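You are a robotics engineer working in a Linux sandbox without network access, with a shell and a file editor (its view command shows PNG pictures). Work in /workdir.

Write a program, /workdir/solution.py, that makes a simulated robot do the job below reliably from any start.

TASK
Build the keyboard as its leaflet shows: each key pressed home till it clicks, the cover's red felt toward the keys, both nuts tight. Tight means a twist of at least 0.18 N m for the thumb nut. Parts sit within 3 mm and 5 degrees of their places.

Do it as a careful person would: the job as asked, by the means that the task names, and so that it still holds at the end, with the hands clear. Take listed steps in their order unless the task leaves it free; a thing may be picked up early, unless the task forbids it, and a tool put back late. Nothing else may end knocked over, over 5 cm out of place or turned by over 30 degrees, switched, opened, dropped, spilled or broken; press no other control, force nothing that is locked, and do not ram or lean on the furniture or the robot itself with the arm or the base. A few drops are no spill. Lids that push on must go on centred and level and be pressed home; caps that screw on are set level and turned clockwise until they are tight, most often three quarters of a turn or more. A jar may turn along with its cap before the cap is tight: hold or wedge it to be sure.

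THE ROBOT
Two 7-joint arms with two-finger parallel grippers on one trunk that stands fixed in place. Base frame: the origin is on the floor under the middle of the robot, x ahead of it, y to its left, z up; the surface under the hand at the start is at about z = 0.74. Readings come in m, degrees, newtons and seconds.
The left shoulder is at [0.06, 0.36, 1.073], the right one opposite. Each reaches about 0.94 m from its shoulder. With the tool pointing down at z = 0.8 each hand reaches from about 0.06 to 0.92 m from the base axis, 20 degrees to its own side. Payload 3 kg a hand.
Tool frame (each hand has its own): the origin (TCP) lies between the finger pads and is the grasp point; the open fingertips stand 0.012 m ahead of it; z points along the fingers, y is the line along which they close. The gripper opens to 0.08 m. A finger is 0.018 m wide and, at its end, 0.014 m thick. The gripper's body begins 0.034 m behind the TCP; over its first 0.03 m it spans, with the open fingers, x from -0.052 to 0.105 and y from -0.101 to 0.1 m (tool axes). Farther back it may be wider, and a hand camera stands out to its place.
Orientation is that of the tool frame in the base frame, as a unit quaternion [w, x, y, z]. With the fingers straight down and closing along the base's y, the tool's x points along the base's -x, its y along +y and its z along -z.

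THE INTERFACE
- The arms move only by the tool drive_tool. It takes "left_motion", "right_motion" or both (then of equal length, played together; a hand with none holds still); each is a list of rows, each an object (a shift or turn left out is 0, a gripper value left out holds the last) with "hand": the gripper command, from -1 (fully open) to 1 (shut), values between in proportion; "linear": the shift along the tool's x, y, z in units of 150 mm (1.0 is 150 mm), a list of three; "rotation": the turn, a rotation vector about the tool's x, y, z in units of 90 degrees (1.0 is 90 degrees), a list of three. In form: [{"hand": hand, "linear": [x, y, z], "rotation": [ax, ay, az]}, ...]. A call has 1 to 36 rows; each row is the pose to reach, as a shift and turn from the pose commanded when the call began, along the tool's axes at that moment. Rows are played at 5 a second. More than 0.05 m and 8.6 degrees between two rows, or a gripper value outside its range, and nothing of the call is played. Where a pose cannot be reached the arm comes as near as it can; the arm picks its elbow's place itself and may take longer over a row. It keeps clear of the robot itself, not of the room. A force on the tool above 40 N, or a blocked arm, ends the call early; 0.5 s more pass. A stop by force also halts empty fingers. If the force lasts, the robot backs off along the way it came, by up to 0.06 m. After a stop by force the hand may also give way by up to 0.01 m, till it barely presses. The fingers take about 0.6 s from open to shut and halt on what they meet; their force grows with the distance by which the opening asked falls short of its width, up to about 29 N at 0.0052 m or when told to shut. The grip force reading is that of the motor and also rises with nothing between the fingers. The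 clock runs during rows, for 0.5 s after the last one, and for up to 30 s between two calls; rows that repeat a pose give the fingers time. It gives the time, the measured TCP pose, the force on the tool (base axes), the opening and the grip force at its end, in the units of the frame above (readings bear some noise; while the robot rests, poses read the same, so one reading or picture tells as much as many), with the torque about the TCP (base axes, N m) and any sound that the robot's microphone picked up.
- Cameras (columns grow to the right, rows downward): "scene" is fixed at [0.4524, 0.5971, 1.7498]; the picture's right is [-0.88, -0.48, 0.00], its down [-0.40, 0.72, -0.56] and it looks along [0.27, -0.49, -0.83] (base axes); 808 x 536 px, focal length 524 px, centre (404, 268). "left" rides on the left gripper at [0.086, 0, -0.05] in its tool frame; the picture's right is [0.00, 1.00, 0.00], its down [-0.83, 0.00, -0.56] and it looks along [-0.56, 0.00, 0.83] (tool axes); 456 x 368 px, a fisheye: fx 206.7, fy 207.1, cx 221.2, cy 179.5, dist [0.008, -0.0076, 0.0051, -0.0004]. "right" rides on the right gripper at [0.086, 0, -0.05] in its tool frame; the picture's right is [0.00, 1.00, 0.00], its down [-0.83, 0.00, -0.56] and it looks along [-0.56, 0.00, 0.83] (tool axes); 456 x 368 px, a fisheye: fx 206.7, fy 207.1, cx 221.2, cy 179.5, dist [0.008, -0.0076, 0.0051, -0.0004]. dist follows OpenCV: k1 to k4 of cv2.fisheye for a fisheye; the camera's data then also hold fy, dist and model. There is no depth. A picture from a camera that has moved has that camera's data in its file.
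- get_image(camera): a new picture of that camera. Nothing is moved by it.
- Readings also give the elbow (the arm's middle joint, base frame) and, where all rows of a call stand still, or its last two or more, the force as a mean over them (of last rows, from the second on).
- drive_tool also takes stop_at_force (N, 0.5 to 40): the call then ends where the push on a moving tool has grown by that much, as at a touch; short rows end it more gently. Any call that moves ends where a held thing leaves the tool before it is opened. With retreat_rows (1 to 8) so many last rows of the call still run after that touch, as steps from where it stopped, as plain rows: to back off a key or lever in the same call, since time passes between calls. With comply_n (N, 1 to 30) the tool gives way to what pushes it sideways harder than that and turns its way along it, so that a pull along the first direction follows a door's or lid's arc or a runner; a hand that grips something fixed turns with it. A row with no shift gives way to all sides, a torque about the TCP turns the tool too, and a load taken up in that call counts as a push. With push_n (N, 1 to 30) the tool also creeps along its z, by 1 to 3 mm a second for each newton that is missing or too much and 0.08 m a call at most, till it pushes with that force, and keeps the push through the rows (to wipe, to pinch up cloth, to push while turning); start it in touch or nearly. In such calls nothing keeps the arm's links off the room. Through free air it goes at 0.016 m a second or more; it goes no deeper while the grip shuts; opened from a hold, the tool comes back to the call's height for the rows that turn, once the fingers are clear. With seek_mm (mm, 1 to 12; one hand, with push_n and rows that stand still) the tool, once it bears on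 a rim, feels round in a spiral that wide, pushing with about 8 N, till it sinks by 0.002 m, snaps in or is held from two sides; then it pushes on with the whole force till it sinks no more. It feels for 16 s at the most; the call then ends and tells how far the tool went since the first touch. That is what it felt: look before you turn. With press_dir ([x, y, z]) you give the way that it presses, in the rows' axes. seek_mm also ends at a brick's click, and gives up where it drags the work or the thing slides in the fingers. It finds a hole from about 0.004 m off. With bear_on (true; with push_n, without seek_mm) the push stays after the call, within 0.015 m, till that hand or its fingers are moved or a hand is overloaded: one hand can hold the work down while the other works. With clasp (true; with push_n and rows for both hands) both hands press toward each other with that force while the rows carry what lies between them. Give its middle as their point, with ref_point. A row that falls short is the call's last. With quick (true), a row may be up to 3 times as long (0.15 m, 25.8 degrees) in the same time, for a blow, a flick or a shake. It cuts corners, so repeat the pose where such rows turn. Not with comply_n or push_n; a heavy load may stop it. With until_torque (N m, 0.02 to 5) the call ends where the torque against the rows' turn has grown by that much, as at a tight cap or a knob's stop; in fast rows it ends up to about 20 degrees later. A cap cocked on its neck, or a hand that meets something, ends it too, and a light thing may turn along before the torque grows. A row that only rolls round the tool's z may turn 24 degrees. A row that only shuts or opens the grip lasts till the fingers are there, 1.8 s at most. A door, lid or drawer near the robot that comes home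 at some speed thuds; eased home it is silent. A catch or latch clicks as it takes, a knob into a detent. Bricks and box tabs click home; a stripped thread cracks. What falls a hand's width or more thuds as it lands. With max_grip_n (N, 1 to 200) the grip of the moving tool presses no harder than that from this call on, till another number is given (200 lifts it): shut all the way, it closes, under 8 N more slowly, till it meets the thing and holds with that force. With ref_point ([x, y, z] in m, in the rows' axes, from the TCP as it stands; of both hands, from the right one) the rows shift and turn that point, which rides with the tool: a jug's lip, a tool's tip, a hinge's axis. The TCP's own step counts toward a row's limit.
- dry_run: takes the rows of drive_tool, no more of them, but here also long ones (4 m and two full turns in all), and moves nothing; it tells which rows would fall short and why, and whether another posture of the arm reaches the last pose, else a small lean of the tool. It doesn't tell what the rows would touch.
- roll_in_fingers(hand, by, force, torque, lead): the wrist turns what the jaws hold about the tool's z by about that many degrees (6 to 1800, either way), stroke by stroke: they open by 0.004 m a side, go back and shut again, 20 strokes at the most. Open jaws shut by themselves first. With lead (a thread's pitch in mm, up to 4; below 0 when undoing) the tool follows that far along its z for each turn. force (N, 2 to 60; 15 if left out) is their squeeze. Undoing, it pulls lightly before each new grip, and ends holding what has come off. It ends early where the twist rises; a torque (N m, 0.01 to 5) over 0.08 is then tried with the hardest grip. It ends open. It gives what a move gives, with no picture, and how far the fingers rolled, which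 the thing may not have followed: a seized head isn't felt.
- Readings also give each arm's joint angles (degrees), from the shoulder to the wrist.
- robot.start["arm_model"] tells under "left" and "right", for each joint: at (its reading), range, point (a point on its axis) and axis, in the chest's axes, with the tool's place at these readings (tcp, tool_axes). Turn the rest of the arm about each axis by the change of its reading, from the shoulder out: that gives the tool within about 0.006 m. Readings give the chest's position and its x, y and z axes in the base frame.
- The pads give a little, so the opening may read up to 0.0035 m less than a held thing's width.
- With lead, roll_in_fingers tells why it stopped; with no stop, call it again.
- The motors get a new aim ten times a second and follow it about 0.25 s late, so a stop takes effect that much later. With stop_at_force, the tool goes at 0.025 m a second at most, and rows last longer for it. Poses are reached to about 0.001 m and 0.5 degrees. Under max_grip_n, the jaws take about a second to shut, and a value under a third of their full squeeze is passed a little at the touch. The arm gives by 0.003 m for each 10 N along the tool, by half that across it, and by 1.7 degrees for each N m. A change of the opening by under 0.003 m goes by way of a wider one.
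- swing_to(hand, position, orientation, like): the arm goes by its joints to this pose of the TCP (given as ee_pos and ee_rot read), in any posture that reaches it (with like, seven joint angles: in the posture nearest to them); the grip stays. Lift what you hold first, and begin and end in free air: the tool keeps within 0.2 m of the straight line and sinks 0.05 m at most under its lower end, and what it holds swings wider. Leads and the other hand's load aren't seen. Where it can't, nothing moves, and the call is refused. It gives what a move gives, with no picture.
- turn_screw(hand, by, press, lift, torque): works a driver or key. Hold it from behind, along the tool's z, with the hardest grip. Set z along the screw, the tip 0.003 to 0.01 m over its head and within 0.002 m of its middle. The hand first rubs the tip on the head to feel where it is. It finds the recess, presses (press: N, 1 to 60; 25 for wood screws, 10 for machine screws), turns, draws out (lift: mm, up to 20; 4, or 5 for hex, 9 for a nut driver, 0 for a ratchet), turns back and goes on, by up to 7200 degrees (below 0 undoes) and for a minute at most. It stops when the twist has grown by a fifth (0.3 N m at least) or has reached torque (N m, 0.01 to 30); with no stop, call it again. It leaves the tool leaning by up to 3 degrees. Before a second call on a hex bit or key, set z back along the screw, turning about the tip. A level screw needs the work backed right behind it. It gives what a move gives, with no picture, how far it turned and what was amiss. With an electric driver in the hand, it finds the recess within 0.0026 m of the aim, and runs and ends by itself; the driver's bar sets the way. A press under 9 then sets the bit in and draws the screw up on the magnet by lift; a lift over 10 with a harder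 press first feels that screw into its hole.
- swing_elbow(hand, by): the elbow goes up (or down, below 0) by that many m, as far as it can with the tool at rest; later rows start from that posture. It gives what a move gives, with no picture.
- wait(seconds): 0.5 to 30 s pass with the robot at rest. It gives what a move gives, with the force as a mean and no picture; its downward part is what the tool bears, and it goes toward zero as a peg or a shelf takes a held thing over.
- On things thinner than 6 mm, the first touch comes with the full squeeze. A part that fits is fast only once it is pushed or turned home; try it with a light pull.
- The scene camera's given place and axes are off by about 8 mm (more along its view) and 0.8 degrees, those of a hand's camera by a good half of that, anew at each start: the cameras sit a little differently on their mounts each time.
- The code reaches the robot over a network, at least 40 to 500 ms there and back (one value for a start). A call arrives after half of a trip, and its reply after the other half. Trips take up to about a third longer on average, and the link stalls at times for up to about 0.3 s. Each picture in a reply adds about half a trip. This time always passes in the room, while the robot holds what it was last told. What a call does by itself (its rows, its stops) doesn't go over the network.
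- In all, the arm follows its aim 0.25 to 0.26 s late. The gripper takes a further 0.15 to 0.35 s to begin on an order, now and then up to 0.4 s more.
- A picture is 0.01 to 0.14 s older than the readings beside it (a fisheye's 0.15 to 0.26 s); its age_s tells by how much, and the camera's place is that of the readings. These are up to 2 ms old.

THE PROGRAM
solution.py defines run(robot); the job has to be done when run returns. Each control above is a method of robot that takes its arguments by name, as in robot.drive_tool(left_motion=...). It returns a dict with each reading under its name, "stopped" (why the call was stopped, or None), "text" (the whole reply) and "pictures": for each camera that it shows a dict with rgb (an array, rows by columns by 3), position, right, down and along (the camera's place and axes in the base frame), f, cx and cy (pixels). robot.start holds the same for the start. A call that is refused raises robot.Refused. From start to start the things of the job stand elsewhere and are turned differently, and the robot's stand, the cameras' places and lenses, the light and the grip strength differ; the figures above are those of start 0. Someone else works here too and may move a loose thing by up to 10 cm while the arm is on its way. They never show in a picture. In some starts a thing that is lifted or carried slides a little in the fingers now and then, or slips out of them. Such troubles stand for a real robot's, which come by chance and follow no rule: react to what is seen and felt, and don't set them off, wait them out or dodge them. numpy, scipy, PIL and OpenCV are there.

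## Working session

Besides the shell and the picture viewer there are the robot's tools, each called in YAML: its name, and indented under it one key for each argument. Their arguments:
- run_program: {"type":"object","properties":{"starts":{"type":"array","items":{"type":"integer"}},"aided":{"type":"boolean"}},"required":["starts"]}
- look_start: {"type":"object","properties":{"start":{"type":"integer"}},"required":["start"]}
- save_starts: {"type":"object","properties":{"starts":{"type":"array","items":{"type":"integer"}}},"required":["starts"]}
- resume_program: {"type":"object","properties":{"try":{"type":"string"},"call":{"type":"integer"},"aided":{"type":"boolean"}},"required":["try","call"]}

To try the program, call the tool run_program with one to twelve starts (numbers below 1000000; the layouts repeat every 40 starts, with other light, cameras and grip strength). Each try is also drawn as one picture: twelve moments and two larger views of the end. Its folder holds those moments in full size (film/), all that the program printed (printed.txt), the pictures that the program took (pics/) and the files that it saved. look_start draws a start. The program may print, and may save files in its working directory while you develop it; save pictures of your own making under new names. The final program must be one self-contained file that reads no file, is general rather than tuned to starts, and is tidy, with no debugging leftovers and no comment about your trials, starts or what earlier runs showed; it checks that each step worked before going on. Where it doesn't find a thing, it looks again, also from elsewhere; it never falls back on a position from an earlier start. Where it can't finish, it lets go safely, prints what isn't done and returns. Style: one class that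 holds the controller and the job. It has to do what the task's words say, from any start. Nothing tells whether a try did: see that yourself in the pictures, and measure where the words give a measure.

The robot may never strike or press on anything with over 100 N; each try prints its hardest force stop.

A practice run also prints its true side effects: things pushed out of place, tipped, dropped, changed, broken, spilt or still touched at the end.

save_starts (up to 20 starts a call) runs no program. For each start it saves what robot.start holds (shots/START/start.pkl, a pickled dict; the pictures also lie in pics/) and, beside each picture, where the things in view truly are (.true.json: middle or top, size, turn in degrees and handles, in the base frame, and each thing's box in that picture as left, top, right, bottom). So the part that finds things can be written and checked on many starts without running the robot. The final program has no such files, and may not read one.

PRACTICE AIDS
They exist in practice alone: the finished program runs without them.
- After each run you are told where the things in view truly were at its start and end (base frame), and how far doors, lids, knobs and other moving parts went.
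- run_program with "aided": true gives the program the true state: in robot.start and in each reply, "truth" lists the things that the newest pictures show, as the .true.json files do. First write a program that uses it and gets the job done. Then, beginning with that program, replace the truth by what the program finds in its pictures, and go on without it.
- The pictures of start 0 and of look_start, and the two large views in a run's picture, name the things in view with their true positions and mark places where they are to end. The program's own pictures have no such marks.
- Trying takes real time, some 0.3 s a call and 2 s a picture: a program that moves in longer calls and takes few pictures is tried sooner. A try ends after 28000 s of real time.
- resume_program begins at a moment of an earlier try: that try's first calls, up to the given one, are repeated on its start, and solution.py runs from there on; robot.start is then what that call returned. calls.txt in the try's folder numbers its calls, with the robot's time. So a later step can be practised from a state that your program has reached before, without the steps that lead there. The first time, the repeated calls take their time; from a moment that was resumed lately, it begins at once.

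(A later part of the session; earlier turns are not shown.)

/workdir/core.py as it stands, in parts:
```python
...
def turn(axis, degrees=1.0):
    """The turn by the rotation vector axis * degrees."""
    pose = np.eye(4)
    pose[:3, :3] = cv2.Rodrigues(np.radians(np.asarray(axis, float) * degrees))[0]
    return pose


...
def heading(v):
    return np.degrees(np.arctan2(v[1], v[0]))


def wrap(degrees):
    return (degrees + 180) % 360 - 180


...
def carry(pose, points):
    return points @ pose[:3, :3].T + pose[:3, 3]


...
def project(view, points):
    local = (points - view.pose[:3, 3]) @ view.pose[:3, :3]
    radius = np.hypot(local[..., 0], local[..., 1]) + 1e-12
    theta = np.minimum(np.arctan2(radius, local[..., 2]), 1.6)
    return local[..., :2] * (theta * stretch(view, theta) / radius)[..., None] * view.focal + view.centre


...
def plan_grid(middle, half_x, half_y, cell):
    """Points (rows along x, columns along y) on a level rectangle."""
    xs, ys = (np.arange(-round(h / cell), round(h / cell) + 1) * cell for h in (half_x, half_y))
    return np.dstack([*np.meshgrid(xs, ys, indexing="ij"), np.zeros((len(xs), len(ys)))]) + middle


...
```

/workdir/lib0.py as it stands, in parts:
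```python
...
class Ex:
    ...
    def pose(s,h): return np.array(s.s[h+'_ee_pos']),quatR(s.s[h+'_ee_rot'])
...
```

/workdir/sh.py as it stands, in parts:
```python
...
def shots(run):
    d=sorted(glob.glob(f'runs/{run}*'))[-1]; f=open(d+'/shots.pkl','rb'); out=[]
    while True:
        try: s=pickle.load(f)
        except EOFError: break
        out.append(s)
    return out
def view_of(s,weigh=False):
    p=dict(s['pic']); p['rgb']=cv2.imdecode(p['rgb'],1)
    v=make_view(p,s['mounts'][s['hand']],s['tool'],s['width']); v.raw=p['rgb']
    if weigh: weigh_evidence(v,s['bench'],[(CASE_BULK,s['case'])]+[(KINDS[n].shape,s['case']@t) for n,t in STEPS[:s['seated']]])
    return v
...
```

```bash
cd /workdir; cat src/d_view.py src/e_case.py src/f_find.py
```

```text
# ---------------------------------------------------------------- pictures and model fitting

def camera_pose(picture):
    """A camera's pose as the robot gives it."""
    left, _, right = np.linalg.svd(np.array([picture[k] for k in ("right", "down", "along")]).T)
    pose = shift(picture["position"])
    pose[:3, :3] = left @ right
    return pose


def make_view(picture, mount, tool, opening):
    """A hand camera's picture, with the mask of the pixels that the hand itself leaves free."""
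    view = Record(rgb=cv2.GaussianBlur(picture["rgb"].astype(np.float32), (0, 0), 0.6),
                  focal=np.array([picture["f"], picture["fy"]]), dist=np.array(picture["dist"]),
                  centre=np.array([picture["cx"], picture["cy"]]), tool=tool,
                  given=camera_pose(picture), pose=camera_pose(picture) @ mount)
    rows, columns = view.rgb.shape[:2]
    pixels = np.dstack(np.meshgrid(np.arange(0, columns, 2), np.arange(0, rows, 2)))
    view.rays = rays(view, pixels).astype(np.float32)
    free = ~silhouette(view, hand_in_view(round(opening / MM)), tool, 1.5 * MM)
    free &= np.linalg.norm(pixels - view.centre, axis=2) < 0.48 * columns
    view.free = ndimage.binary_erosion(free).astype(np.float32)
    return view


def stretch(view, theta):
    return 1 + sum(k * theta ** (2 * i + 2) for i, k in enumerate(view.dist))


def project(view, points):
    local = (points - view.pose[:3, 3]) @ view.pose[:3, :3]
    radius = np.hypot(local[..., 0], local[..., 1]) + 1e-12
    theta = np.minimum(np.arctan2(radius, local[..., 2]), 1.6)
    return local[..., :2] * (theta * stretch(view, theta) / radius)[..., None] * view.focal + view.centre


def rays(view, pixels):
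    flat = (pixels - view.centre) / view.focal
    radius = np.linalg.norm(flat, axis=-1, keepdims=True) + 1e-12
    theta = radius / stretch(view, radius / stretch(view, radius))
    return np.concatenate([flat * np.sin(theta) / radius, np.cos(theta)], -1) @ view.pose[:3, :3].T


def silhouette(view, shape, pose, margin=0.0):
    """The pixels (on a map of half the picture's size) that a solid, grown by margin, covers."""
    mask = np.zeros(view.rays.shape[:2], bool)
    outline = project(view, carry(pose, np.vstack([shape.points, shape.corners])))[:, ::-1] / 2
    more = 3 + max(margin, 0) / MM
    (top, left), (bottom, right) = (np.maximum(end, 0).astype(int) for end in (outline.min(axis=0) - more, outline.max(axis=0) + more))
    directions = view.rays[top:bottom, left:right] @ pose[:3, :3]
    eye = carry(inverse(pose), view.pose[:3, 3])
    mask[top:bottom, left:right] = hides(shape, eye, eye + directions.reshape(-1, 3), margin).reshape(directions.shape[:2])
    return mask


def sample(image, pixels):
    """An image's values at pixels given as rows x columns x 2; zero outside it."""
    return cv2.remap(image, pixels.astype(np.float32), None, cv2.INTER_LINEAR)


def sample_half(image, pixels):
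    """The same for a map of half the picture's size, at pixels in an array of any shape."""
    flat = pixels.reshape(len(pixels), -1, 2) / 2
    return sample(image, flat).reshape(pixels.shape[:-1]) if pixels.size else np.zeros(0)


def visible_edges(view, shape, pose, blockers=(), rim_only=False):
    """The points on a solid's edges that a view shows, with their ways across the edge."""
    eye = carry(inverse(pose), view.pose[:3, 3])
    facing = np.einsum("nfi,ni->nf", shape.faces, shape.points - eye) < 0
    rim = facing[:, 0] != facing[:, 1]
    chosen = np.flatnonzero(rim if rim_only else rim | (facing[:, 0] & shape.sharp))
    chosen = chosen[sample_half(view.free, project(view, carry(pose, shape.points[chosen]))) > 0.9]
    local = shape.points[chosen]
    across = np.cross(unit(local - eye), shape.along[chosen])
    seen_length = shape.length[chosen] * np.linalg.norm(across, axis=1)
    outward = np.sum(across * shape.faces[chosen].sum(axis=1), axis=1) >= 0
    across = unit(across) * np.where(outward, 1, -1)[:, None]
    keep = ~hides(shape, eye, local)
    if rim_only:
        keep &= ~hides(shape, eye, eye + 2 * (local + 0.5 * MM * across - eye))
    points = carry(pose, local)
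    for other, where in blockers:
        back = inverse(where)
        keep &= ~hides(other, carry(back, view.pose[:3, 3]), carry(back, points), 0.8 * MM)
    pixel = np.linalg.norm(local - eye, axis=1) / view.focal[0]
    return Record(points=points[keep], across=across[keep] @ pose[:3, :3].T, pixel=pixel[keep],
                  along=shape.along[chosen][keep] @ pose[:3, :3].T,
                  weight=np.minimum(seen_length / pixel, 4)[keep])


def lines_across(view, edges, offsets, aside=0.0):
    """Pixels on short lines across the edges; offsets and aside are in pixels."""
    middle = edges.points + aside * edges.pixel[:, None] * edges.along
    start = project(view, middle)
    step = project(view, middle + edges.pixel[:, None] * edges.across) - start
    return start[:, None] + offsets[:, None] * step[:, None]


def contrast(view, edges, reach):
    """How strong an edge (0 to 1) the picture has at offsets of up to reach pixels."""
    offsets = np.arange(-reach - 0.75, reach + 0.76, 0.25)
    colours = sum(sample(view.rgb, lines_across(view, edges, offsets, aside))
                  for aside in (-1.2, 0, 1.2)) / 3
    slope = np.linalg.norm(colours[:, 6:] - colours[:, :-6], axis=2)
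    level = colours.mean(axis=(1, 2))[:, None]
    return offsets[3:-3], slope / (slope + 4 + 0.08 * level)


def boundary(shade):
    """A measure like contrast, for where the evidence of a part of this shade ends."""
    def measure(view, edges, reach):
        offsets = np.arange(-reach - 4, reach + 4.1)
        sums = np.cumsum(sample_half(view.evidence[shade], lines_across(view, edges, offsets)), axis=1)
        step = (2 * sums[:, 4:-4] - sums[:, :-8] - sums[:, 8:]) / 8
        return offsets[4:-4] + 0.5, np.maximum(step, 0)
    return measure


def moved(pose, step, axes):
    """The pose, shifted and turned about its origin by a step (m, degrees) in the given axes."""
    return shift(axes @ step[:3]) @ spun(pose, turn(axes @ step[3:]))


def fit(views, shape, pose, slack, reaches, blockers=(), measure=contrast, axes=np.eye(3), prior=None):
    """Moves a solid till its edges lie on those in the pictures.

    slack is how far it may lie from the prior pose, along (mm) and about (degrees) the axes.
    reaches gives for each round how many pixels far an edge is looked for.
    """
    prior = pose if prior is None else prior
    stiffness = np.diag(1 / (np.array(slack) * [MM, MM, MM, 1, 1, 1]) ** 2)
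    for reach in reaches:
        rows, misses, weights = [np.zeros((0, 6))], [[]], [[]]
        for view in views:
            edges = visible_edges(view, shape, pose, blockers, rim_only=measure is not contrast)
            if len(edges.points):
                offsets, strength = measure(view, edges, reach)
                peaks = strength * (strength == ndimage.maximum_filter1d(strength, 3))
                peaks[:, [0, -1]] = 0
                best = np.argmax(peaks * np.exp(-0.5 * (offsets / reach) ** 2), axis=1)
                lever = np.radians(np.cross(edges.points - pose[:3, 3], edges.across))
                rows.append(np.hstack([edges.across @ axes, lever @ axes]) / edges.pixel[:, None])
                misses.append(offsets[best])
                weights.append(edges.weight * peaks[np.arange(len(best)), best] ** 2)
        rows, misses, weights = map(np.concatenate, (rows, misses, weights))
        pull = np.concatenate([(prior[:3, 3] - pose[:3, 3]) @ axes, turn_of(prior @ inverse(pose)) @ axes])
        step = np.zeros(6)
        for spread in reach * np.array([1, 0.5, 0.3, 0.3]):
            weighted = rows.T * (0.15 * weights / (1 + ((rows @ step - misses) / spread) ** 2) ** 2)
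            step = np.linalg.solve(weighted @ rows + stiffness, weighted @ misses + stiffness @ pull)
        pose = moved(pose, step, axes)
    return pose


def support(views, shape, pose, blockers=()):
    """The share of a solid's visible edges that the pictures bear out, and their length in pixels."""
    borne, length = 0.0, 1e-6
    for view in views:
        edges = visible_edges(view, shape, pose, blockers)
        if len(edges.points):
            offsets, strength = contrast(view, edges, 2)
            near = strength[:, abs(offsets) <= 0.75].max(axis=1)
            borne += edges.weight @ (near * (near >= 0.97 * strength.max(axis=1)))
            length += edges.weight.sum()
    return borne / length, length


# ---------------------------------------------------------------- the case and the cameras' mounts

def plan_grid(middle, half_x, half_y, cell):
    """Points (rows along x, columns along y) on a level rectangle."""
    xs, ys = (np.arange(-round(h / cell), round(h / cell) + 1) * cell for h in (half_x, half_y))
    return np.dstack([*np.meshgrid(xs, ys, indexing="ij"), np.zeros((len(xs), len(ys)))]) + middle


def spot_case(view, middle, half_x, half_y):
    """Where the case's brass pins and red rim fit a picture best, and how well (up to 1)."""
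    red, green, blue = np.log(view.rgb + 8).transpose(2, 0, 1)
    free = cv2.resize(view.free, red.shape[::-1])
    brass = cv2.morphologyEx(np.minimum(red, green + 0.15) - blue, cv2.MORPH_TOPHAT, np.ones((13, 13)))
    cues = np.dstack([np.clip(brass / 0.3 - 0.3, 0, 1),
                      np.clip((red - green - 0.15) / 0.15, 0, 1) * (green < blue + 0.2)]) * free[..., None]
    cell = 2 * MM
    grid = plan_grid(middle + 4 * MM * Z, half_x + 0.17, half_y + 0.17, cell)
    seen = cv2.GaussianBlur(sample(cues.astype(np.float32), project(view, grid)), (0, 0), 1)
    best = Record(score=-1)
    for yaw in range(-20, 21, 2):
        x, y, _ = (plan_grid(np.zeros(3), 0.17, 0.17, cell) @ turn(Z, yaw)[:3, :3] / MM).transpose(2, 0, 1)
        bed = (abs(x) < 60) & (abs(y) < 95)
        panel = (abs(x - 15) < 75) & (abs(y - 123) < 24)
        rim = (x > -68) & (x < 94) & (y > -108) & (y < 151) & ~bed & ~panel & ((x < 0) | (abs(y) > 95))
        pins = np.any([np.hypot(x - a, y - b) < 3 for a, b in PIN_PLACES], axis=0)
        score = sum(cv2.matchTemplate(seen[..., i].copy(), (mark / mark.sum() - bed / bed.sum()).astype(np.float32),
                                      cv2.TM_CCORR) * weight for i, mark, weight in ((0, pins, 1.0), (1, rim, 0.4)))
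        row, column = np.unravel_index(score.argmax(), score.shape)
        if score.max() > best.score:
            place = grid[row + len(x) // 2, column + len(x) // 2] - 4 * MM * Z
            best = Record(score=score.max(), pose=shift(place) @ turn(Z, yaw))
    return best


def sight_case(view, guess):
    """The case's pose in a picture from a camera that may sit well off its given place."""
    start = spot_case(view, guess[:3, 3], 0.03, 0.03).pose
    toward = unit(view.pose[:3, 3] - start[:3, 3]) * MM
    poses = [fit([view], CASE, shift(toward * d) @ start, (15, 15, 15, 2, 2, 2), (6, 5, 4, 3, 3, 2, 1.5))
             for d in (-10, 0, 10)]
    return max(((support([view], CASE, pose)[0], pose) for pose in poses), key=lambda found: found[0])


def solve_mounts(sightings, case):
    """The case's pose and each camera's offset from its given pose.

    A sighting holds a hand, its camera's given pose, and the case's pose as that camera saw it.
    """
    def small(values):
        return shift(values[:3] * MM) @ turn(values[3:])

    def unpack(values):
        return case @ small(values[:6]), {"left": small(values[6:12]), "right": small(values[12:])}

    def misses(values):
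        pose, mounts = unpack(values)
        rows = [[(pose[2, 3] - CASE_Z) / (0.7 * MM)], pose[:2, 2] / 0.001,
                values[6:] / np.tile([5, 5, 8, 0.5, 0.5, 0.5], 2)]
        for hand, given, seen in sightings:
            error = inverse(pose) @ given @ mounts[hand] @ seen
            rows += [error[:3, 3] / (0.7 * MM), turn_of(error) / 0.3]
        return np.concatenate(rows)

    return unpack(least_squares(misses, np.zeros(18), loss="soft_l1", f_scale=2).x)
# ---------------------------------------------------------------- finding the loose parts

# Seen from above: each family's length, least and greatest width (mm), and the ways it can lie.
FOOTPRINTS = {"cover": (186, 42, 58), "white": (116, 12, 30), "black": (72, 12, 38), "nut": (17, 14, 32)}
LYING = {"cover": [turn(Z, 90)],
         "white": [np.eye(4), turn(X, 90), turn(X, -90)],
         "black": [np.eye(4), turn(X, 90), turn(X, -90)],
         "nut": [np.eye(4), turn(X, 180), turn(Y, 90)]}
NAMES = {family: [name for name, kind in KINDS.items() if kind.family == family] for family in FOOTPRINTS}


def ramp(values, low, high):
    return np.clip((values - low) / (high - low), 0, 1)


def plain_colour(colours, mask):
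    """The colour that a plain surface has all over a picture, whatever lies on it."""
    size, colours, mask = mask.shape[::-1], colours[::2, ::2], mask[::2, ::2]
    u, v = np.mgrid[-1:1:mask.shape[0] * 1j, -1:1:mask.shape[1] * 1j]
    terms = np.dstack([1 + 0 * u, u, v, u * u, u * v, v * v])
    plain = np.median(colours[mask], axis=0) + 0 * colours
    for tolerance in (0.4, 0.25, 0.15, 0.1):
        weighted = terms[mask].T * np.exp(-(abs(colours - plain)[mask].max(axis=1) / tolerance) ** 2)
        plain = plain + terms @ np.linalg.solve(weighted @ terms[mask] + 0.3 * np.eye(6), weighted @ (colours - plain)[mask])
    for blur, tolerance in ((10, 0.14), (6, 0.1), (4, 0.08)):
        weight = mask * np.exp(-(abs(colours - plain).max(axis=2) / tolerance) ** 4)
        total = cv2.GaussianBlur((colours - plain) * weight[..., None], (0, 0), blur)
        plain = plain + total / (cv2.GaussianBlur(weight, (0, 0), blur)[..., None] + 0.03)
    return cv2.resize(plain.astype(np.float32), size)


def weigh_evidence(view, case, built):
    """Adds to a view the maps of where it shows something light or dark on the board or the table."""
    colours = np.log(view.rgb[::2, ::2] + 6)
    eye, directions = carry(inverse(case), view.pose[:3, 3]), view.rays.reshape(-1, 3) @ case[:3, :3]
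    top, foot = (eye + directions * (case[2, 3] - height + eye[2]) / np.maximum(-directions[:, 2:], 0.05)
                 for height in (BOARD_Z, TABLE_Z))
    usable = (directions[:, 2] < -0.25) & ~hides(STAND, eye, foot, 3 * MM)
    for axis, (low, high) in enumerate(TABLE_TOP):
        usable &= (foot[:, axis] > low) & (foot[:, axis] < high)
    usable = usable.reshape(view.free.shape) & (view.free > 0.5)
    for shape, pose in built:
        usable &= ~silhouette(view, shape, pose, 2.5 * MM)
    board = usable & (distance_to(BOARD, top - 5 * MM * Z) < -1.5 * MM).reshape(usable.shape)
    table = usable & ~hides(BOARD, eye, foot, 2 * MM).reshape(usable.shape)
    light, dark, view.known = np.zeros((3, *usable.shape), np.float32)
    if board.sum() > 200:
        lighter = (colours - plain_colour(colours, board)).mean(axis=2)
        light += board * ramp(lighter, 0.06, 0.22)
        dark += board * ramp(lighter, -0.15, -0.75)
        view.known += board
    if table.sum() > 200:
        change = colours - plain_colour(colours, table)
        paler, lighter = change @ np.array([0.5, -1, 0.5], np.float32), change.mean(axis=2)
        other = np.maximum(ramp(paler, 0.04, 0.11), ramp(abs(lighter + 0.1), 0.5, 0.7))
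        light += table * other * ramp(lighter, 0.1, 0.35)
        dark += table * other * ramp(lighter, 0.45, 0.25)
        view.known += table
    view.evidence = {"light": light, "dark": dark}


def settle(kind, pose, heights, spans=(0.25, 0.12, 0.03, 0.006), bias=np.zeros(3)):
    """The pose in which a part comes to rest when let down; bias shifts its centre of mass."""
    tilts = np.array(list(itertools.product(np.linspace(-1, 1, 13), repeat=2)))
    for span in spans:
        middle, points = carry(pose, kind.middle) + bias, carry(pose, kind.shape.points)
        lifts = (height_at(heights, points) - points[:, 2] - span * tilts @ (points - middle)[:, :2].T).max(axis=1)
        best = np.argmin(lifts + span * MM * np.linalg.norm(tilts, axis=1))
        tip = turn(np.degrees(span * np.cross([*tilts[best], 0], Z)))
        pose = shift(middle + lifts[best] * Z) @ tip @ shift(-middle) @ pose
    return pose


def resting_poses(kind, pose, heights):
    """How a part may rest at a place: near the board's edge it may lie level or tipped."""
    poses = [settle(kind, pose, heights)]
    if np.ptp(height_at(heights, carry(pose, 1.2 * kind.shape.points))) > 2 * MM:
        for way in (X, -X, Y, -Y):
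            other = settle(kind, pose, heights, bias=min(8 * MM, kind.size.max() / 8) * way)
            if all(gap(other, known)[1] > 3 for known in poses):
                poses.append(other)
    return poses


def nearest_views(views, point, count=3):
    """The views that show a point best."""
    def worth(view):
        offset = view.pose[:3, 3] - point
        around = point + drum(0, 0, 25, [0], sides=8)
        return sample_half(view.free, project(view, around)).mean() ** 2 * offset[2] / (offset @ offset)
    worths = np.array([worth(view) for view in views])
    return [views[i] for i in np.argsort(-worths)[:count] if worths[i] > 0.45 * worths.max()]


def filling(views, kind, pose):
    """How much of a part's outline the views show filled with its shade, and how much of its surroundings."""
    sums = np.full((2, 2), [0, 1e-6])
    for view in views:
        inside = silhouette(view, kind.shape, pose)
        around = ndimage.binary_dilation(inside, iterations=4) & ~ndimage.binary_dilation(inside)
        sums += [((view.evidence[kind.shade] * view.known)[mask].sum(), view.known[mask].sum()) for mask in (inside, around)]
    return sums[:, 0] / sums[:, 1]


def hole_darkness(views, kind, pose):
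    """How much darker than their surroundings the holes look that a part should show."""
    found = [0.0]
    for view, (place, normal) in itertools.product(views, kind.holes):
        eye = carry(inverse(pose), view.pose[:3, 3])
        if unit(eye - place) @ normal > 0.4:
            pixels = project(view, carry(pose, place + np.array([drum(0, 0, r, [0], sides=8) for r in (1, 4.2)])))
            if sample_half(view.free, pixels).min() > 0.9:
                middle, around = np.median(np.log(sample(view.rgb, pixels).mean(axis=2) + 6), axis=1)
                found.append(np.clip(around - middle, -0.1, 0.5))
    return sum(found) / max(len(found) - 1, 1)


def judged(views, name, pose, blockers):
    """A part as a guess, with a score for how well the views bear it out."""
    kind = KINDS[name]
    borne, length = support(views, kind.shape, pose, blockers)
    inside, around = filling(views, kind, pose)
    holes = hole_darkness(views, kind, pose)
    return Record(name=name, pose=pose, borne=borne, length=length, inside=inside, around=around,
                  score=borne + 0.3 * (inside - around) + (0.4 * (holes - 0.12) if holes else 0))


def fit_resting(views, name, pose, heights, blockers, rough=False):
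    """Fits a part that rests on the ground to the views."""
    kind = KINDS[name]
    if rough:
        pose = fit(views, kind.shape, pose, (15, 15, 0.3, 0.3, 0.3, 10), (9, 6, 4), blockers, boundary(kind.shade))
        pose = settle(kind, pose, heights, (0.05, 0.01))
    level = min(angle(Z, way * axis) for axis in pose[:3, :3].T for way in (1, -1)) < 1.5
    slack = (4, 4, 0.3, 0.3, 0.3, 4) if level else (4, 4, 1, 2, 2, 4)
    return fit(views, kind.shape, pose, slack, (4, 3, 2, 1.5), blockers)


def variants(name, pose):
    """The parts and poses that have much the same outline as the given one."""
    family = KINDS[name].family
    turns = {"white": [turn(X, 180)], "cover": [turn(Z, 180)], "nut": [turn(X, 180)]}.get(family, [])
    return [(other, pose @ way) for other in NAMES[family] for way in [np.eye(4)] + turns]


def identify(views, family, place, yaw, heights, blockers, expected=None):
    """The part of a family that best explains what the views show at a place, with its rivals by name."""
    guesses, name = [], NAMES[family][1 % len(NAMES[family])]
    if expected:
        guesses.append(judged(views, expected.name, fit_resting(views, expected.name, expected.pose, heights, blockers), blockers))
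    for rest, flip in itertools.product(LYING[family], (0, 90, 180, 270) if family == "nut" else (0, 180)):
        if not flip or family in ("white", "black") or abs(rest[2, 2]) < 0.5:
            for pose in resting_poses(KINDS[name], shift(place) @ turn(Z, yaw + flip) @ rest, heights):
                guesses.append(judged(views, name, fit_resting(views, name, pose, heights, blockers, rough=True), blockers))
    leaders = []
    for guess in sorted(guesses, key=lambda guess: -guess.score):
        if len(leaders) < 3 and all(gap(guess.pose, other.pose)[1] > 4 for other in leaders):
            leaders.append(guess)
    for leader in leaders:
        for name, pose in variants(leader.name, leader.pose):
            if leader.score > leaders[0].score - 0.25:
                pose = settle(KINDS[name], pose, heights, (0.03, 0.006))
                guesses.append(judged(views, name, fit_resting(views, name, pose, heights, blockers), blockers))
    guesses.sort(key=lambda guess: guess.score)
    return Record(**vars(guesses[-1]), rivals={guess.name: guess for guess in guesses}, inspected=False)


def credible(part):
    return part.borne > 0.3 and part.inside - part.around > 0.15 and part.length > 60


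def has_gone(views, part):
    """Whether the views plainly show that a part is not where it was."""
    kind = KINDS[part.name]
    plain = [view for view in views if np.linalg.norm(view.pose[:3, 3] - part.pose[:3, 3]) < 0.28
             and sample_half(view.known, project(view, carry(part.pose, kind.shape.points))).mean() > 0.6]
    return (bool(plain) and filling(plain, kind, part.pose)[0] < 0.5 * part.inside
            and support(plain, kind.shape, part.pose)[0] < 0.25)


def fit_held(view, name, held):
    """Where a gripped part sits in the tool frame, and whether it slid or swung between the pads."""
    shape, axes, before = KINDS[name].shape, view.tool[:3, :3], view.tool @ held
    firm = fit([view], shape, before, (1.5, 0.5, 0.4, 1, 0.6, 0.6), (5, 4, 3, 2, 1.5), axes=axes)
    found = [(support([view], shape, firm)[0] + 0.07, firm)]
    slide = held[:3, 0] * [1, 0, 1] if abs(held[1, 0]) < 0.5 else X
    for distance, swing in itertools.product((0, 3, -3, 7, -7, 12, -12), (0, 6, -6)):
        start = view.tool @ shift(distance * MM * slide) @ turn(Y, swing) @ held
        pose = fit([view], shape, start, (3, 0.5, 2, 1, 3, 0.7), (5, 4, 3, 2, 1.5), axes=axes)
        distance, degrees = gap(pose, before)
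        found.append((support([view], shape, pose)[0] - distance / 0.4 - degrees / 400, pose))
    pose = max(found, key=lambda each: each[0])[1]
    return inverse(view.tool) @ pose, bool(np.greater(gap(pose, before), (2 * MM, 2)).any())


def evidence_from_above(views, shade, points):
    """What the views together say about points just over the ground; near views count most."""
    total, weights = 0, 1
    for view in views:
        pixels = project(view, points) / 2
        offsets = view.pose[:3, 3] - points
        weight = (offsets[..., 2] / np.sum(offsets ** 2, axis=-1)) ** 4
        weights = weights + weight * sample(view.known, pixels)
        total = total + weight * sample(view.unexplained[shade], pixels)
    return (total / weights).astype(np.float32)


def likely_places(seen, family):
    """Yields the cells (2 mm) of a plan that look like a part's middle, with its heading and likeness."""
    length, inner, outer = FOOTPRINTS[family]
    x, y, _ = (plan_grid(np.zeros(3), *[(length / 2 + 16) * MM] * 2, 2 * MM) / MM).transpose(2, 0, 1)
    yaws, scores = np.arange(0, 180, 180 if family == "nut" else 6), []
    for yaw in np.radians(yaws):
        along, across = abs(x * np.cos(yaw) + y * np.sin(yaw)), abs(y * np.cos(yaw) - x * np.sin(yaw))
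        inside = (along < length / 2) & (across < inner / 2)
        around = (along < length / 2 + 14) & (across < outer / 2 + 8) & ((along > length / 2 + 6) | (across > outer / 2))
        scores.append(cv2.filter2D(seen, -1, (inside / inside.sum() - 0.7 * around / around.sum()).astype(np.float32)))
    best = np.max(scores, axis=0)
    rows, columns = np.nonzero((best == ndimage.maximum_filter(best, 9)) & (best > 0.18))
    for row, column in sorted(zip(rows, columns), key=lambda cell: -best[cell]):
        yield row, column, yaws[np.argmax([score[row, column] for score in scores])], best[row, column]


def explain(views, part):
    """Takes a known part out of what the views leave unexplained."""
    for view in views:
        covered = silhouette(view, KINDS[part.name].shape, part.pose, 4 * MM)
        for evidence in view.unexplained.values():
            evidence[covered] = 0


def search(views, grid, heights, built, known, wanted):
    """Looks over a plan grid for parts besides the known ones; wanted gives how many of each family."""
    found = []
    grid[..., 2] = height_at(heights, grid) + 8 * MM
    for view in views:
        view.unexplained = {shade: evidence.copy() for shade, evidence in view.evidence.items()}
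    for part in known:
        explain(views, part)
    for family, count in wanted.items():
        shade, (length, _, _), tries = KINDS[NAMES[family][0]].shade, FOOTPRINTS[family], count + 3
        places = likely_places(evidence_from_above(views, shade, grid), family) if count > 0 else ()
        for row, column, yaw, likeness in places:
            near = nearest_views(views, grid[row, column])
            line = grid[row, column] + np.outer(np.linspace(-0.45, 0.45, 15) * length * MM, turn(Z, yaw)[:3, 0])
            if not count or not tries or evidence_from_above(near, shade, line[None]).mean() < 0.7 * likeness:
                continue
            blockers = built + [(KINDS[part.name].shape, part.pose) for part in known + found
                                if gap(part.pose, shift(grid[row, column]))[0] < 0.15]
            part, tries = identify(near, family, grid[row, column], yaw, heights, blockers), tries - 1
            if credible(part):
                found.append(part)
                explain(views, part)
                count -= 1
    return found
```

```bash
cd /workdir; cat x2.py; cat lg; cat ed.py; cat sh.py; ls runs | tail -20; ls runs/016* | head -20
```

```text
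def DEV(b):
    b.find_case(); b.survey(); name,seat=STEPS[7]
    part=b.next_part(name); t=min([t for t in _truth[0] if t['name']=='white piano key'],key=lambda t:np.linalg.norm(t['centre']-part.pose[:3,3]))
    if abs(wrap(heading(part.pose[:3,0])-t['yaw']-90))<90: part.pose=part.pose@turn(Z,180)
    global alike_poses
    ap=alike_poses; alike_poses=lambda n,p:[p] if n=='no-notch key' else ap(n,p)
    if b.carry_on(part,b.case@seat): b.install(name,seat); b.seated.append((name,seat))
    b.do_step(*STEPS[13])
    sw=b.swing
    def swing(hand,axis,degrees,pace,lead=0,**o):
        if o.get('until_torque')==TIGHT:
            for k in range(40):
                sw(hand,axis,-1.5,2); b.state=b.robot.wait(seconds=.5); _w(f"TQ {upright_yaw(b.tool(hand)):.1f} {b.state[hand+'_moment']} {b.state[hand+'_wrist_force']}")
                if abs(b.state[hand+'_moment'][2])>.3: return True
            return False
        return sw(hand,axis,degrees,pace,lead,**o)
    b.swing=swing; b.do_step(*STEPS[14]); b.swing=sw; b.do_step(*STEPS[15])
    h=min(SIDE,key=lambda h:b.tool(h)[2,3]); b.feel(h,-45*MM*Z,4); b.open_to(h,0); b.swing=swing; swing(h,(b.case@STEPS[15][1])[:3,3],0,0,until_torque=TIGHT); b.open_to(h,.035); b.rise(h,.05*Z)
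#!/bin/bash
# lg RUN [from_call to_call] [a]: compact log
d=$(ls -d runs/$1* | tail -1); f=${2:-0}; t=${3:-99999}
awk -v f=$f -v t=$t -v a="$4" '{n=substr($2,2)+0} n>=f&&n<=t&&(a!=""||($3!="."&&$3!="picture"&&$3!="found")||/STOP|HEARD/)' $d/log.txt | sed -E "s/ +/ /g; s/\[ /[/g; s/ \]/]/g; s/-0\.([] ])/0\1/g; s/\.([] ])/\1/g; s/stopped in row/row/; s/the force on the tool changed.*/force/; s/\['stop_at_force'\]/sf/; s/\['quick'\]/q/" | cut -c1-${W:-170}
import glob,sys
def rep(a,b,n=1):
    hits=[p for p in glob.glob('/workdir/src/*.py') if a in open(p).read()]
    tot=sum(open(p).read().count(a) for p in hits)
    assert tot==n,(tot,a[:80])
    for p in hits: s=open(p).read().replace(a,b); open(p,'w').write(s)
def func(name,text):
    """replace a whole function/method by name"""
    import re
    for p in glob.glob('/workdir/src/*.py'):
        L=open(p).read().split('\n')
        for i,l in enumerate(L):
            m=re.match(r'( *)def '+name+r'\(',l)
            if m and len(m[1]) in (0,4):
                j=i+1
                while j<len(L) and (not L[j].strip() or L[j].startswith(m[1]+' ')): j+=1
                while not L[j-1].strip(): j-=1
                if not text.strip():
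                    while j<len(L) and not L[j].strip(): j+=1
                L[i:j]=text.strip('\n').split('\n') if text.strip() else []; open(p,'w').write('\n'.join(L)); return
    raise KeyError(name)
import pickle,glob,cv2,numpy as np
from dv import *
def shots(run):
    d=sorted(glob.glob(f'runs/{run}*'))[-1]; f=open(d+'/shots.pkl','rb'); out=[]
    while True:
        try: s=pickle.load(f)
        except EOFError: break
        out.append(s)
    return out
def view_of(s,weigh=False):
    p=dict(s['pic']); p['rgb']=cv2.imdecode(p['rgb'],1)
    v=make_view(p,s['mounts'][s['hand']],s['tool'],s['width']); v.raw=p['rgb']
    if weigh: weigh_evidence(v,s['bench'],[(CASE_BULK,s['case'])]+[(KINDS[n].shape,s['case']@t) for n,t in STEPS[:s['seated']]])
    return v
FAM={'white':'white piano key','black':'black piano key','cover':'hinge cover','nut':'thumb nut'}
def held_truth(s):
    h=s['held']; c=(s['tool']@h.gripped)[:3,3]
    return min([t for t in s['truth'] if t['name']==FAM[KINDS[h.name].family]],key=lambda t:np.linalg.norm(t['centre']-c))
def holds(run):
    out=[]
    for s in shots(run):
        if s['held'] and 'sight_load' in s['stack']+['sight_load']:
            if 'pick' in s['stack']: out.append([])
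            out[-1].append(s)
    return out
003_start0
004_start0
005_start13
005_start18
005_start2
005_start28
005_start35
005_start4
006_start0
007_start0
008_start0
009_start0
010_start0
011_start0
012_start3
013_start3
014_start3
015_start3
015_start5
016_start3
calls.txt
film
film.png
log.txt
pics
printed.txt
shots.pkl
solution.py
```

View /workdir/start0/pics/000_scene.png

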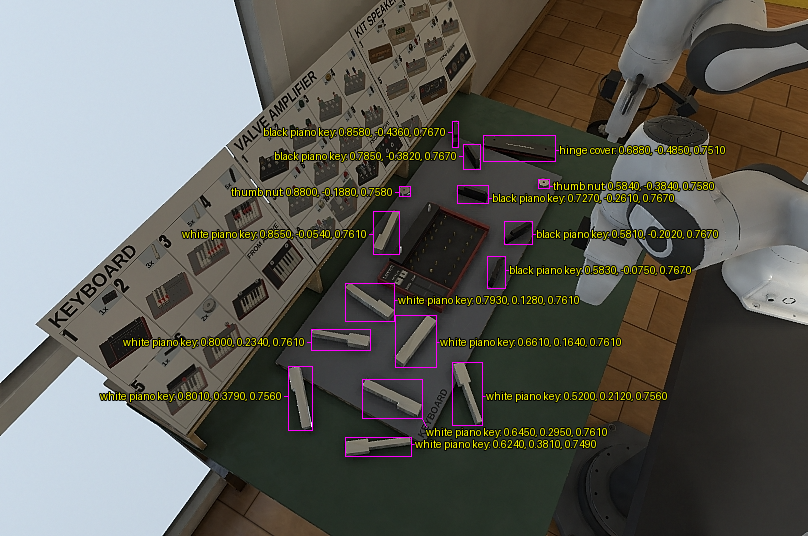

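```bash
cd /workdir; for r in 015_start3 015_start5 016_start3; do echo == $r; grep -n -E "do_step|HEARD|press =|lower_in " runs/$r/log.txt | grep -v "do_step =" | sed -E 's/ +/ /g; s/\. [lr] [0-9]+ \[.*(HEARD [^ ]+).*/\1/' | cut -c1-60 | grep -E "do_step|HEARD|press" | awk '{$1="";$2="";printf "%s;", $0} END {print ""}' | sed 's/\[[^;]*;/;/g' | cut -c1-1800; done; grep -n "no-notch" runs/015_start3/log.txt runs/015_start5/log.txt | cut -c1-230 | sed -E 's/ +/ /g' | grep -E "pick|inspect ="
```

```text
== 015_start3
  #60 do_step right-notch key ;  #90 HEARD snap;  #91 press = 0.0000;  #91 do_step both-notch key ;  #149 HEARD snap;  #150 press = 0.0003;  #150 do_step left-notch key ;  #180 HEARD snap;  #181 press = 0.0003;  #181 do_step right-notch key ;  #211 HEARD snap;  #212 press = 0.0001;  #212 do_step both-notch key ;  #243 HEARD snap;  #244 press = -0.0000;  #244 do_step both-notch key ;  #276 HEARD snap;  #277 press = 0.0002;  #277 do_step left-notch key ;  #311 HEARD snap;  #312 press = -0.0000;  #312 do_step no-notch key ;  #344 HEARD snap;  #345 press = 0.0002;  #345 do_step black key ;  #511 HEARD snap;  #512 press = -0.0003;  #512 do_step black key ;  #708 HEARD snap;  #709 press = -0.0001;  #709 do_step black key ;  #780 HEARD snap;  #781 press = 0.0002;  #781 do_step black key ;  #811 HEARD snap;  #812 press = -0.0003;  #812 do_step black key ;  #1237 HEARD thud;  #1461 SETBACK in do_step: gave up on the black;
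== 015_start5
  #75 do_step right-notch key ;  #141 HEARD snap;  #142 press = -0.0003;  #142 do_step both-notch key ;  #171 HEARD snap;  #172 press = 0.0002;  #172 do_step left-notch key ;  #202 HEARD snap;  #203 press = -0.0003;  #203 do_step right-notch key ;  #233 HEARD snap;  #234 press = -0.0001;  #234 do_step both-notch key ;  #266 HEARD snap;  #267 press = 0.0000;  #267 do_step both-notch key ;  #381 HEARD snap;  #382 press = 0.0001;  #382 do_step left-notch key ;  #414 HEARD snap;  #415 press = 0.0003;  #415 do_step no-notch key ;  #471 HEARD snap;  #472 press = 0.0002;  #472 do_step black key ;  #503 HEARD snap;  #504 press = -0.0002;  #504 do_step black key ;  #590 HEARD snap;  #591 press = -0.0004;  #591 do_step black key ;  #635 HEARD snap;  #636 press = 0.0003;  #636 do_step black key ;  #711 HEARD snap;  #712 press = 0.0002;  #712 do_step black key ;  #755 HEARD snap;  #761 press = 0.0001;  #761 do_step cover ;  #796 press = 0.0006;  #796 do_step nut ;  #947 do_step nut ;
== 016_start3
  #124 press = -0.0001;  #124 do_step cover ;  #167 press = 0.0008;  #167 do_step nut ;  #461 do_step nut ;
runs/015_start3/log.txt:394: 472.9 #319 inspect = None <no-notch key [523.5 90. 760.8 0. -0. 67.3] sc 1.07 b 0.80 in 0.88 ar 0.00 riv bo0.66 ri0.87 le0.84 | d [ 0.5 0. -0.2] yaw 0 tilt 0/0> cpu 4
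runs/015_start3/log.txt:396: 472.9 #320 pick <no-notch key [523.5 90. 760.8 0. -0. 67.3] sc 1.07 b 0.80 in 0.88 ar 0.00 riv bo0.66 ri0.87 le0.84 | d [ 0.5 0. -0.2] yaw 0 tilt 0/0> <move left [522. 86.3 776.7] yaw -11
runs/015_start5/log.txt:537: 634.5 #422 inspect = None <no-notch key [617.9 336.5 760.9 -0.1 -0. -95.7] sc 0.75 b 0.48 in 0.88 ar 0.00 riv bo0.59 ri0.62 le0.62 | d [ 0.9 0.5 -0.1] yaw 0 tilt 0/0> cpu 4
runs/015_start5/log.txt:539: 634.5 #423 pick <no-notch key [617.9 336.5 760.9 -0.1 -0. -95.7] sc 0.75 b 0.48 in 0.88 ar 0.00 riv bo0.59 ri0.62 le0.62 | d [ 0.9 0.5 -0.1] yaw 0 tilt 0/0> <move left [618.3 340.5 776.8] yaw -96
runs/015_start5/log.txt:552: 657.3 #434 SETBACK in pick: the fingers did not get the no-notch key squarely
runs/015_start5/log.txt:572: 679.9 #450 inspect = None <no-notch key [693. 311.2 760.9 -0. -0. 91.3] sc 1.03 b 0.77 in 0.87 ar 0.00 riv bo0.63 ri0.83 le0.79 | d [-0. -0.8 -0.1] yaw -180 tilt 0/0> cpu 3
runs/015_start5/log.txt:574: 679.9 #451 pick <no-notch key [693. 311.2 760.9 -0. -0. 91.3] sc 1.03 b 0.77 in 0.87 ar 0.00 riv bo0.63 ri0.83 le0.79 | d [-0. -0.8 -0.1] yaw -180 tilt 0/0> <move left [692.9 315.2 776.8] yaw 
```

```bash
cd /workdir; W=260 ./lg 015_start5 450 472 a | cut -c1-260; python3 - <<'E'
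from sh import *
for r in ('015_start3','015_start5','016_start3'):
    S=shots(r)
    for s in S[::-1]:
        w=[t for t in s['truth'] or [] if t['name']=='white piano key' and t['centre'][2]>.77]
        if len(w)>=(8 if '015' in r else 1): print(r,s['n'],[(round(t['centre'][1],3),t['yaw']) for t in w]); break
E
```

```text
 679.9 #450 picture
 679.9 #450 inspect = None <no-notch key [693 311.2 760.9 0 0 91.3] sc 1.03 b 0.77 in 0.87 ar 0.00 riv bo0.63 ri0.83 le0.79 | d [0 -0.8 -0.1] yaw -180 tilt 0/0> cpu 3
 679.9 #451 choose_move = <move left [692.9 315.2 776.8] yaw -89 lean 0 op 38 tw 0 n 1 cost 1.2 -> [655.9 -4.7 790.9] yaw -0 lean 0> 
 679.9 #451 pick <no-notch key [693 311.2 760.9 0 0 91.3] sc 1.03 b 0.77 in 0.87 ar 0.00 riv bo0.63 ri0.83 le0.79 | d [0 -0.8 -0.1] yaw -180 tilt 0/0> <move left [692.9 315.2 776.8] yaw -89 lean 0 op 38 tw 0 n 1 cost 1.2 -> [655.9 -4.7 790.9] yaw -0 lean 0>
 685.4 #452  l 9 q [693.2 316.2 831.5] yaw -89 lean 0 F [-0.7, -0.2, -0.5] M 0.01 w 80.1 
 685.4 #453 picture
 685.4 #453 confirm = [-0.3 1.8 -0.1 0 0 0] 
 687.2 #454  l 1 [] [693.2 316.1 831.6] yaw -89 lean 0 F [-0.5, 0.4, 0.2] M -0.03 w 37.8 
 691.0 #455  l 16 sf [693 314.7 776.9] yaw -89 lean 0 F [-0.1, 0.1, 0.1] M 0.0 w 37.8 
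 692.0 #456  l 2 [] [692.9 316.6 777.2] yaw -89 lean 0 F [-0.1, 0.6, 0.6] M 0.03 w 37.8 
 693.4 #457  l 1 ['max_grip_n'] [692.9 316.5 777.1] yaw -89 lean 0 F [0.0, 0.4, 0.3] M -0.01 w 20.9 
 694.6 #458  l 3 q [691.5 314.9 833.1] yaw -89 lean 0 F [0.2, -0.9, -0.7] M -0.02 w 20.9 
 694.6 #459 picture
 694.6 #459 fit_held 0.75 [0.4 -0.1 0 0 0 0.3] | d [-0.5 0.2 -0.2] yaw 0 tilt 0/0
 694.6 #459 lower_in [0 -82.2 9 0 0 0]
 696.7 #460  l 3 q [692.3 315.5 838.6] yaw -89 lean 0 F [-0.8, 0.4, 0.1] M 0.04 w 20.9 
 699.1 #461  l 9 q [655 -4.1 839.8] yaw -0 lean 0 F [-0.2, -0.2, 0.1] M -0.01 w 20.9 
 700.4 #462  l 3 q [655.5 -4.5 816.8] yaw -0 lean 0 F [0.2, 0.0, -0.2] M 0.01 w 20.9 
 700.4 #463 picture
 700.4 #463 fit_held SLID 0.70 [0.6 -0.2 0.9 0.1 0.3 0.4] | d [-0.6 -0.7 0.4] yaw -0 tilt 0/0
 700.4 #463 sight_seat = None [1 -0.1 0 0.1 -0.1 0.1] 
 703.0 #464  l 2 [] [655.2 -4.2 813.8] yaw -0 lean 0 F [0.2, 0.4, 0.2] M -0.01 w 20.9 
 704.8 #465  l 6 sf [655.5 -4.6 802.5] yaw -0 lean 0 F [0.0, 0.4, -1.1] M -0.04 w 20.9 
 706.7 #466  l 6 sf [655.1 -4.4 796.4] yaw -0 lean 0 F [0.3, -1.0, 0.2] M 0.01 w 20.9 STOP row 6 (left hand): force
 708.2 #467  l 1 [] [655.1 -4.3 796.4] yaw -0 lean 0 F [0.3, -0.5, -0.3] M -0.01 w 28.5 
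 709.4 #468  l 3 q [655.2 -4.4 814.9] yaw -0 lean 0 F [0.7, -0.4, -0.1] M 0.0 w 28.5 
 709.4 #468 press no-notch key [0 -82.2 9 0 0 0]
 711.0 #469  l 1 [] [655.2 -4.4 814.9] yaw -0 lean 0 F [-0.1, -0.5, -0.1] M -0.01 w 0.0 
 712.4 #470  l 3 q [659.5 -8.7 809.4] yaw 0 lean 0 F [-0.5, -0.5, 0.5] M -0.04 w 0.0 
 714.8 #471  l 11 sf [659.4 -8.5 796.5] yaw 0 lean 0 F [0.2, 0.7, -0.4] M 0.0 w 0.0 HEARD snap STOP row 9 (left hand): force
 716.0 #472  l 3 q [659.5 -8.7 826.7] yaw 0 lean 0 F [0.1, 0.2, -0.3] M -0.03 w 0.0 
 716.0 #472 press = 0.0002 
 716.0 #472 do_step black key [21.5 70.5 15 0 0 0]
 716.0 #472 inspect <black key [596.4 -76.5 767 0.1 0 45.9] sc 0.73 b 0.54 in 0.88 ar 0.24 riv | d [-0.6 -0.5 0] yaw -0 tilt 0/0>
015_start3 1457 [(0.04, -90.0), (0.016, -90.0), (-0.031, -90.0), (0.11, -90.0), (-0.007, -90.0), (0.087, -90.0), (0.063, -90.0), (-0.054, -90.0)]
015_start5 966 [(0.161, -90.0), (0.137, -90.0), (0.02, -90.0), (0.09, -90.0), (0.043, -90.0), (0.067, -90.0), (0.114, -90.0), (-0.004, -90.0)]
016_start3 523 [(-0.053, 91.0)]
```

```bash
cd /workdir; W=200 ./lg 016_start3 95 126 a | cut -c1-200; python3 - <<'E'
from sh import *
S=shots('016_start3')
for s in S:
    if 95<s['n']<175:
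        w=[t for t in s['truth'] or [] if t['name']=='white piano key' and t['centre'][2]>.77 ]
        print(s['n'],[(t['centre'],t['yaw'],t['tilt']) for t in w])
print(w[0])
E
```

```text
 153.8 #95  l 1 [] [523.9 92.2 837] yaw -113 lean 0 F [-0.3, -0.1, 0.1] M 0.02 w 37.7 
 154.8 #96  l 2 [] [524.5 93.8 831.1] yaw -113 lean 0 F [-0.2, 0.4, -1.0] M -0.03 w 37.7 
 158.6 #97  l 16 sf [524.1 94.3 776.1] yaw -112 lean 0 F [0.0, 0.4, 1.1] M 0.0 w 37.7 
 159.6 #98  l 2 [] [524.5 93.6 777.1] yaw -113 lean 0 F [0.6, 0.6, -0.4] M 0.0 w 37.7 
 160.6 #99  l 2 [] [525.5 93.9 777.2] yaw -113 lean 0 F [-0.2, 0.6, -0.8] M 0.04 w 37.7 
 161.8 #100  l 1 ['max_grip_n'] [525.5 93.8 777.1] yaw -112 lean 0 F [0.4, -0.1, 0.2] M -0.01 w 21.5 
 163.5 #101  l 5 q [524.5 92.9 829.7] yaw -112 lean 0 F [0.2, 0.6, -0.8] M -0.02 w 21.5 
 164.6 #103 picture
 164.6 #103 fit_held 0.72 [1 0 0.2 -0.1 0 -0.1] | d [-0.4 -0.9 -0.6] yaw -179 tilt 0/1
 164.6 #103 lower_in [0 -82.2 9 0 0 0]
 168.6 #104  l 13 q [657.6 -53.6 816.6] yaw 0 lean 0 F [-0.6, 0.3, 0.0] M -0.01 w 21.5 
 169.9 #106 picture
 169.9 #106 fit_held 0.79 [0 0 -0.8 0 1.9 -0.1] | d [-0.4 0.5 1.4] yaw -180 tilt 2/1
 169.9 #106 sight_seat = None [-0.5 0.5 0.1 0 -0.1 0] 
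 171.7 #107  l 2 [] [656.5 -53.9 816.5] yaw 0 lean 1 F [0.0, 0.0, 0.2] M -0.01 w 21.5 
 172.9 #108  l 8 sf [656.1 -54 811.6] yaw 0 lean 1 F [0.2, -0.3, 0.3] M 0.02 w 21.5 STOP row 3 (left hand): force
 174.5 #109  l 5 q [655 -54.5 815.4] yaw 1 lean 2 F [-0.1, 0.2, -0.1] M -0.04 w 21.5 
 175.6 #111 picture
 175.6 #111 fit_held 0.72 [0.1 0 0 0 0 0.1] | d [-0.1 0.6 2.2] yaw 180 tilt 2/2
 175.6 #111 sight_seat = None [-0.6 0.6 0.1 0.1 -0.1 0] 
 177.3 #112  l 2 [] [655.4 -54.4 816.1] yaw 0 lean 1 F [-0.6, 0.2, -0.6] M 0.03 w 21.5 
 179.5 #113  l 8 sf [656.1 -52.6 804] yaw 0 lean 1 F [0.2, 0.7, -0.2] M 0.0 w 21.5 
 180.5 #114  l 2 [] [656.6 -53.8 805.1] yaw 0 lean 0 F [-1.6, 0.1, 0.1] M 0.0 w 21.5 
 181.5 #115  l 2 [] [656.5 -53.6 803.9] yaw 0 lean 0 F [0.3, 0.6, -0.9] M 0.0 w 21.5 
 184.9 #116  l 20 sf [655.9 -55.1 794.7] yaw 0 lean 0 F [0.2, 0.4, 0.7] M 0.0 w 21.5 STOP row 14 (left hand): force
 186.6 #117  l 6 sf [655.8 -54.3 793.4] yaw 0 lean 0 F [0.0, 0.8, -0.1] M -0.01 w 21.5 STOP row 6 (left hand): force
 188.1 #118  l 5 sf [655.8 -54.3 793.4] yaw 0 lean 0 F [-0.4, 0.3, 0.2] M 0.01 w 21.5 STOP row 4 (left hand): force
 188.1 #118 lower_in = [656.1 -53.8 791.3 -0.3 179.9 0.1] 
 189.3 #119  l 1 [] [656.6 -53.8 793.5] yaw 0 lean 0 F [-0.7, 0.0, -0.7] M 0.04 w 28.4 
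 190.9 #120  l 5 q [656.5 -54 809.9] yaw 0 lean 0 F [0.0, 0.8, 0.6] M -0.01 w 28.4 
 190.9 #120 press no-notch key [0 -82.2 9 0 0 0]
 192.3 #121  l 1 [] [656.5 -54 809.9] yaw 0 lean 0 F [0.5, 0.0, 0.1] M 0.01 w 0.0 
 194.0 #122  l 5 q [660.4 -57.6 810.2] yaw 0 lean 0 F [0.4, 0.8, 0.9] M 0.01 w 0.0 
 196.6 #123  l 11 sf [659.9 -58.3 796.3] yaw 0 lean 0 F [-0.4, 0.9, 0.1] M -0.02 w 0.0 STOP row 10 (left hand): force
 198.2 #124  l 5 q [660.8 -58.1 826.3] yaw 0 lean 0 F [-0.8, -0.5, -0.6] M 0.01 w 0.0 
 198.2 #124 press = -0.0001 
 198.2 #124 do_step cover [70 0 23 0 0 0]
 198.2 #124 inspect <cover [497.9 -120.2 756.5 -5.4 -5.5 91.9] sc 0.89 b 0.54 in 0.80 ar 0.09 riv | d [0.9 -0.2 -0.5] yaw -0 tilt 7/7>
 200.3 #126  l 6 q [566.9 -65.4 883.1] yaw -15 lean 0 F [-0.2, -0.3, 0.1] M -0.01 w 0.0 
103 [([0.523, 0.089, 0.814], -23.0, 1)]
106 [([0.662, -0.054, 0.798], 90.0, 1)]
111 [([0.66, -0.055, 0.797], 91.0, 2)]
129 [([0.661, -0.055, 0.775], 90.0, 0)]
134 [([0.661, -0.055, 0.775], 90.0, 0)]
139 [([0.661, -0.055, 0.775], 90.0, 0)]
146 [([0.661, -0.055, 0.775], 90.0, 0)]
151 [([0.661, -0.055, 0.775], 90.0, 0)]
172 [([0.661, -0.054, 0.775], 90.0, 0)]
{'name': 'white piano key', 'centre': [0.661, -0.054, 0.775], 'size': [0.022, 0.12, 0.018], 'yaw': 90.0, 'tilt': 0, 'foot_top_z': [0.766, 0.784]}
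```

```bash
cd /workdir; export OMP_NUM_THREADS=1 OPENBLAS_NUM_THREADS=1; cat > u8.py <<'E'
from sh import *
import sys
rows=[]
for run,lo,hi in (('016_start3',85,112),('015_start3',313,335),('015_start5',418,464)):
  for s in shots(run):
    if not lo<=s['n']<=hi: continue
    v=view_of(s)
    # the no-notch key
    cand=[q for q in s['loose'] if q.name=='no-notch key']
    if s['held'] and s['held'].name=='no-notch key': pose=s['tool']@s['held'].pose
    elif cand: pose=cand[0].pose
    else: continue
    t=min([t for t in s['truth'] if t['name']=='white piano key'],key=lambda t:np.linalg.norm(t['centre']-pose[:3,3]))
    if np.linalg.norm(t['centre']-pose[:3,3])>.006: continue
    if abs(wrap(heading(pose[:3,0])-t['yaw']-90))>90: pose=pose@turn(Z,180)
    d=np.linalg.norm(v.pose[:3,3]-pose[:3,3])
    if d>.2: continue
    g=plan_grid(np.array([0,0,.009]),.07,.02,.00025).transpose(1,0,2)
    im=cv2.remap(v.raw,project(v,carry(pose,g)).astype(np.float32),None,cv2.INTER_CUBIC).astype(np.float32)
    m=np.median(im[50:110,60:500]); im=np.clip((im-m)*4+150,0,255).astype(np.uint8)
    cv2.putText(im,f"{run} {s['n']}",(3,12),0,.45,(255,0,0),1); rows.append(im)
print(len(rows)); rows=rows[:12]
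while len(rows)%2: rows.append(rows[0]*0)
cv2.imwrite('v/a.png',np.vstack([np.hstack(rows[i:i+2]) for i in range(0,len(rows),2)])[...,::-1])
E
python3 u8.py
```

```text
18
```

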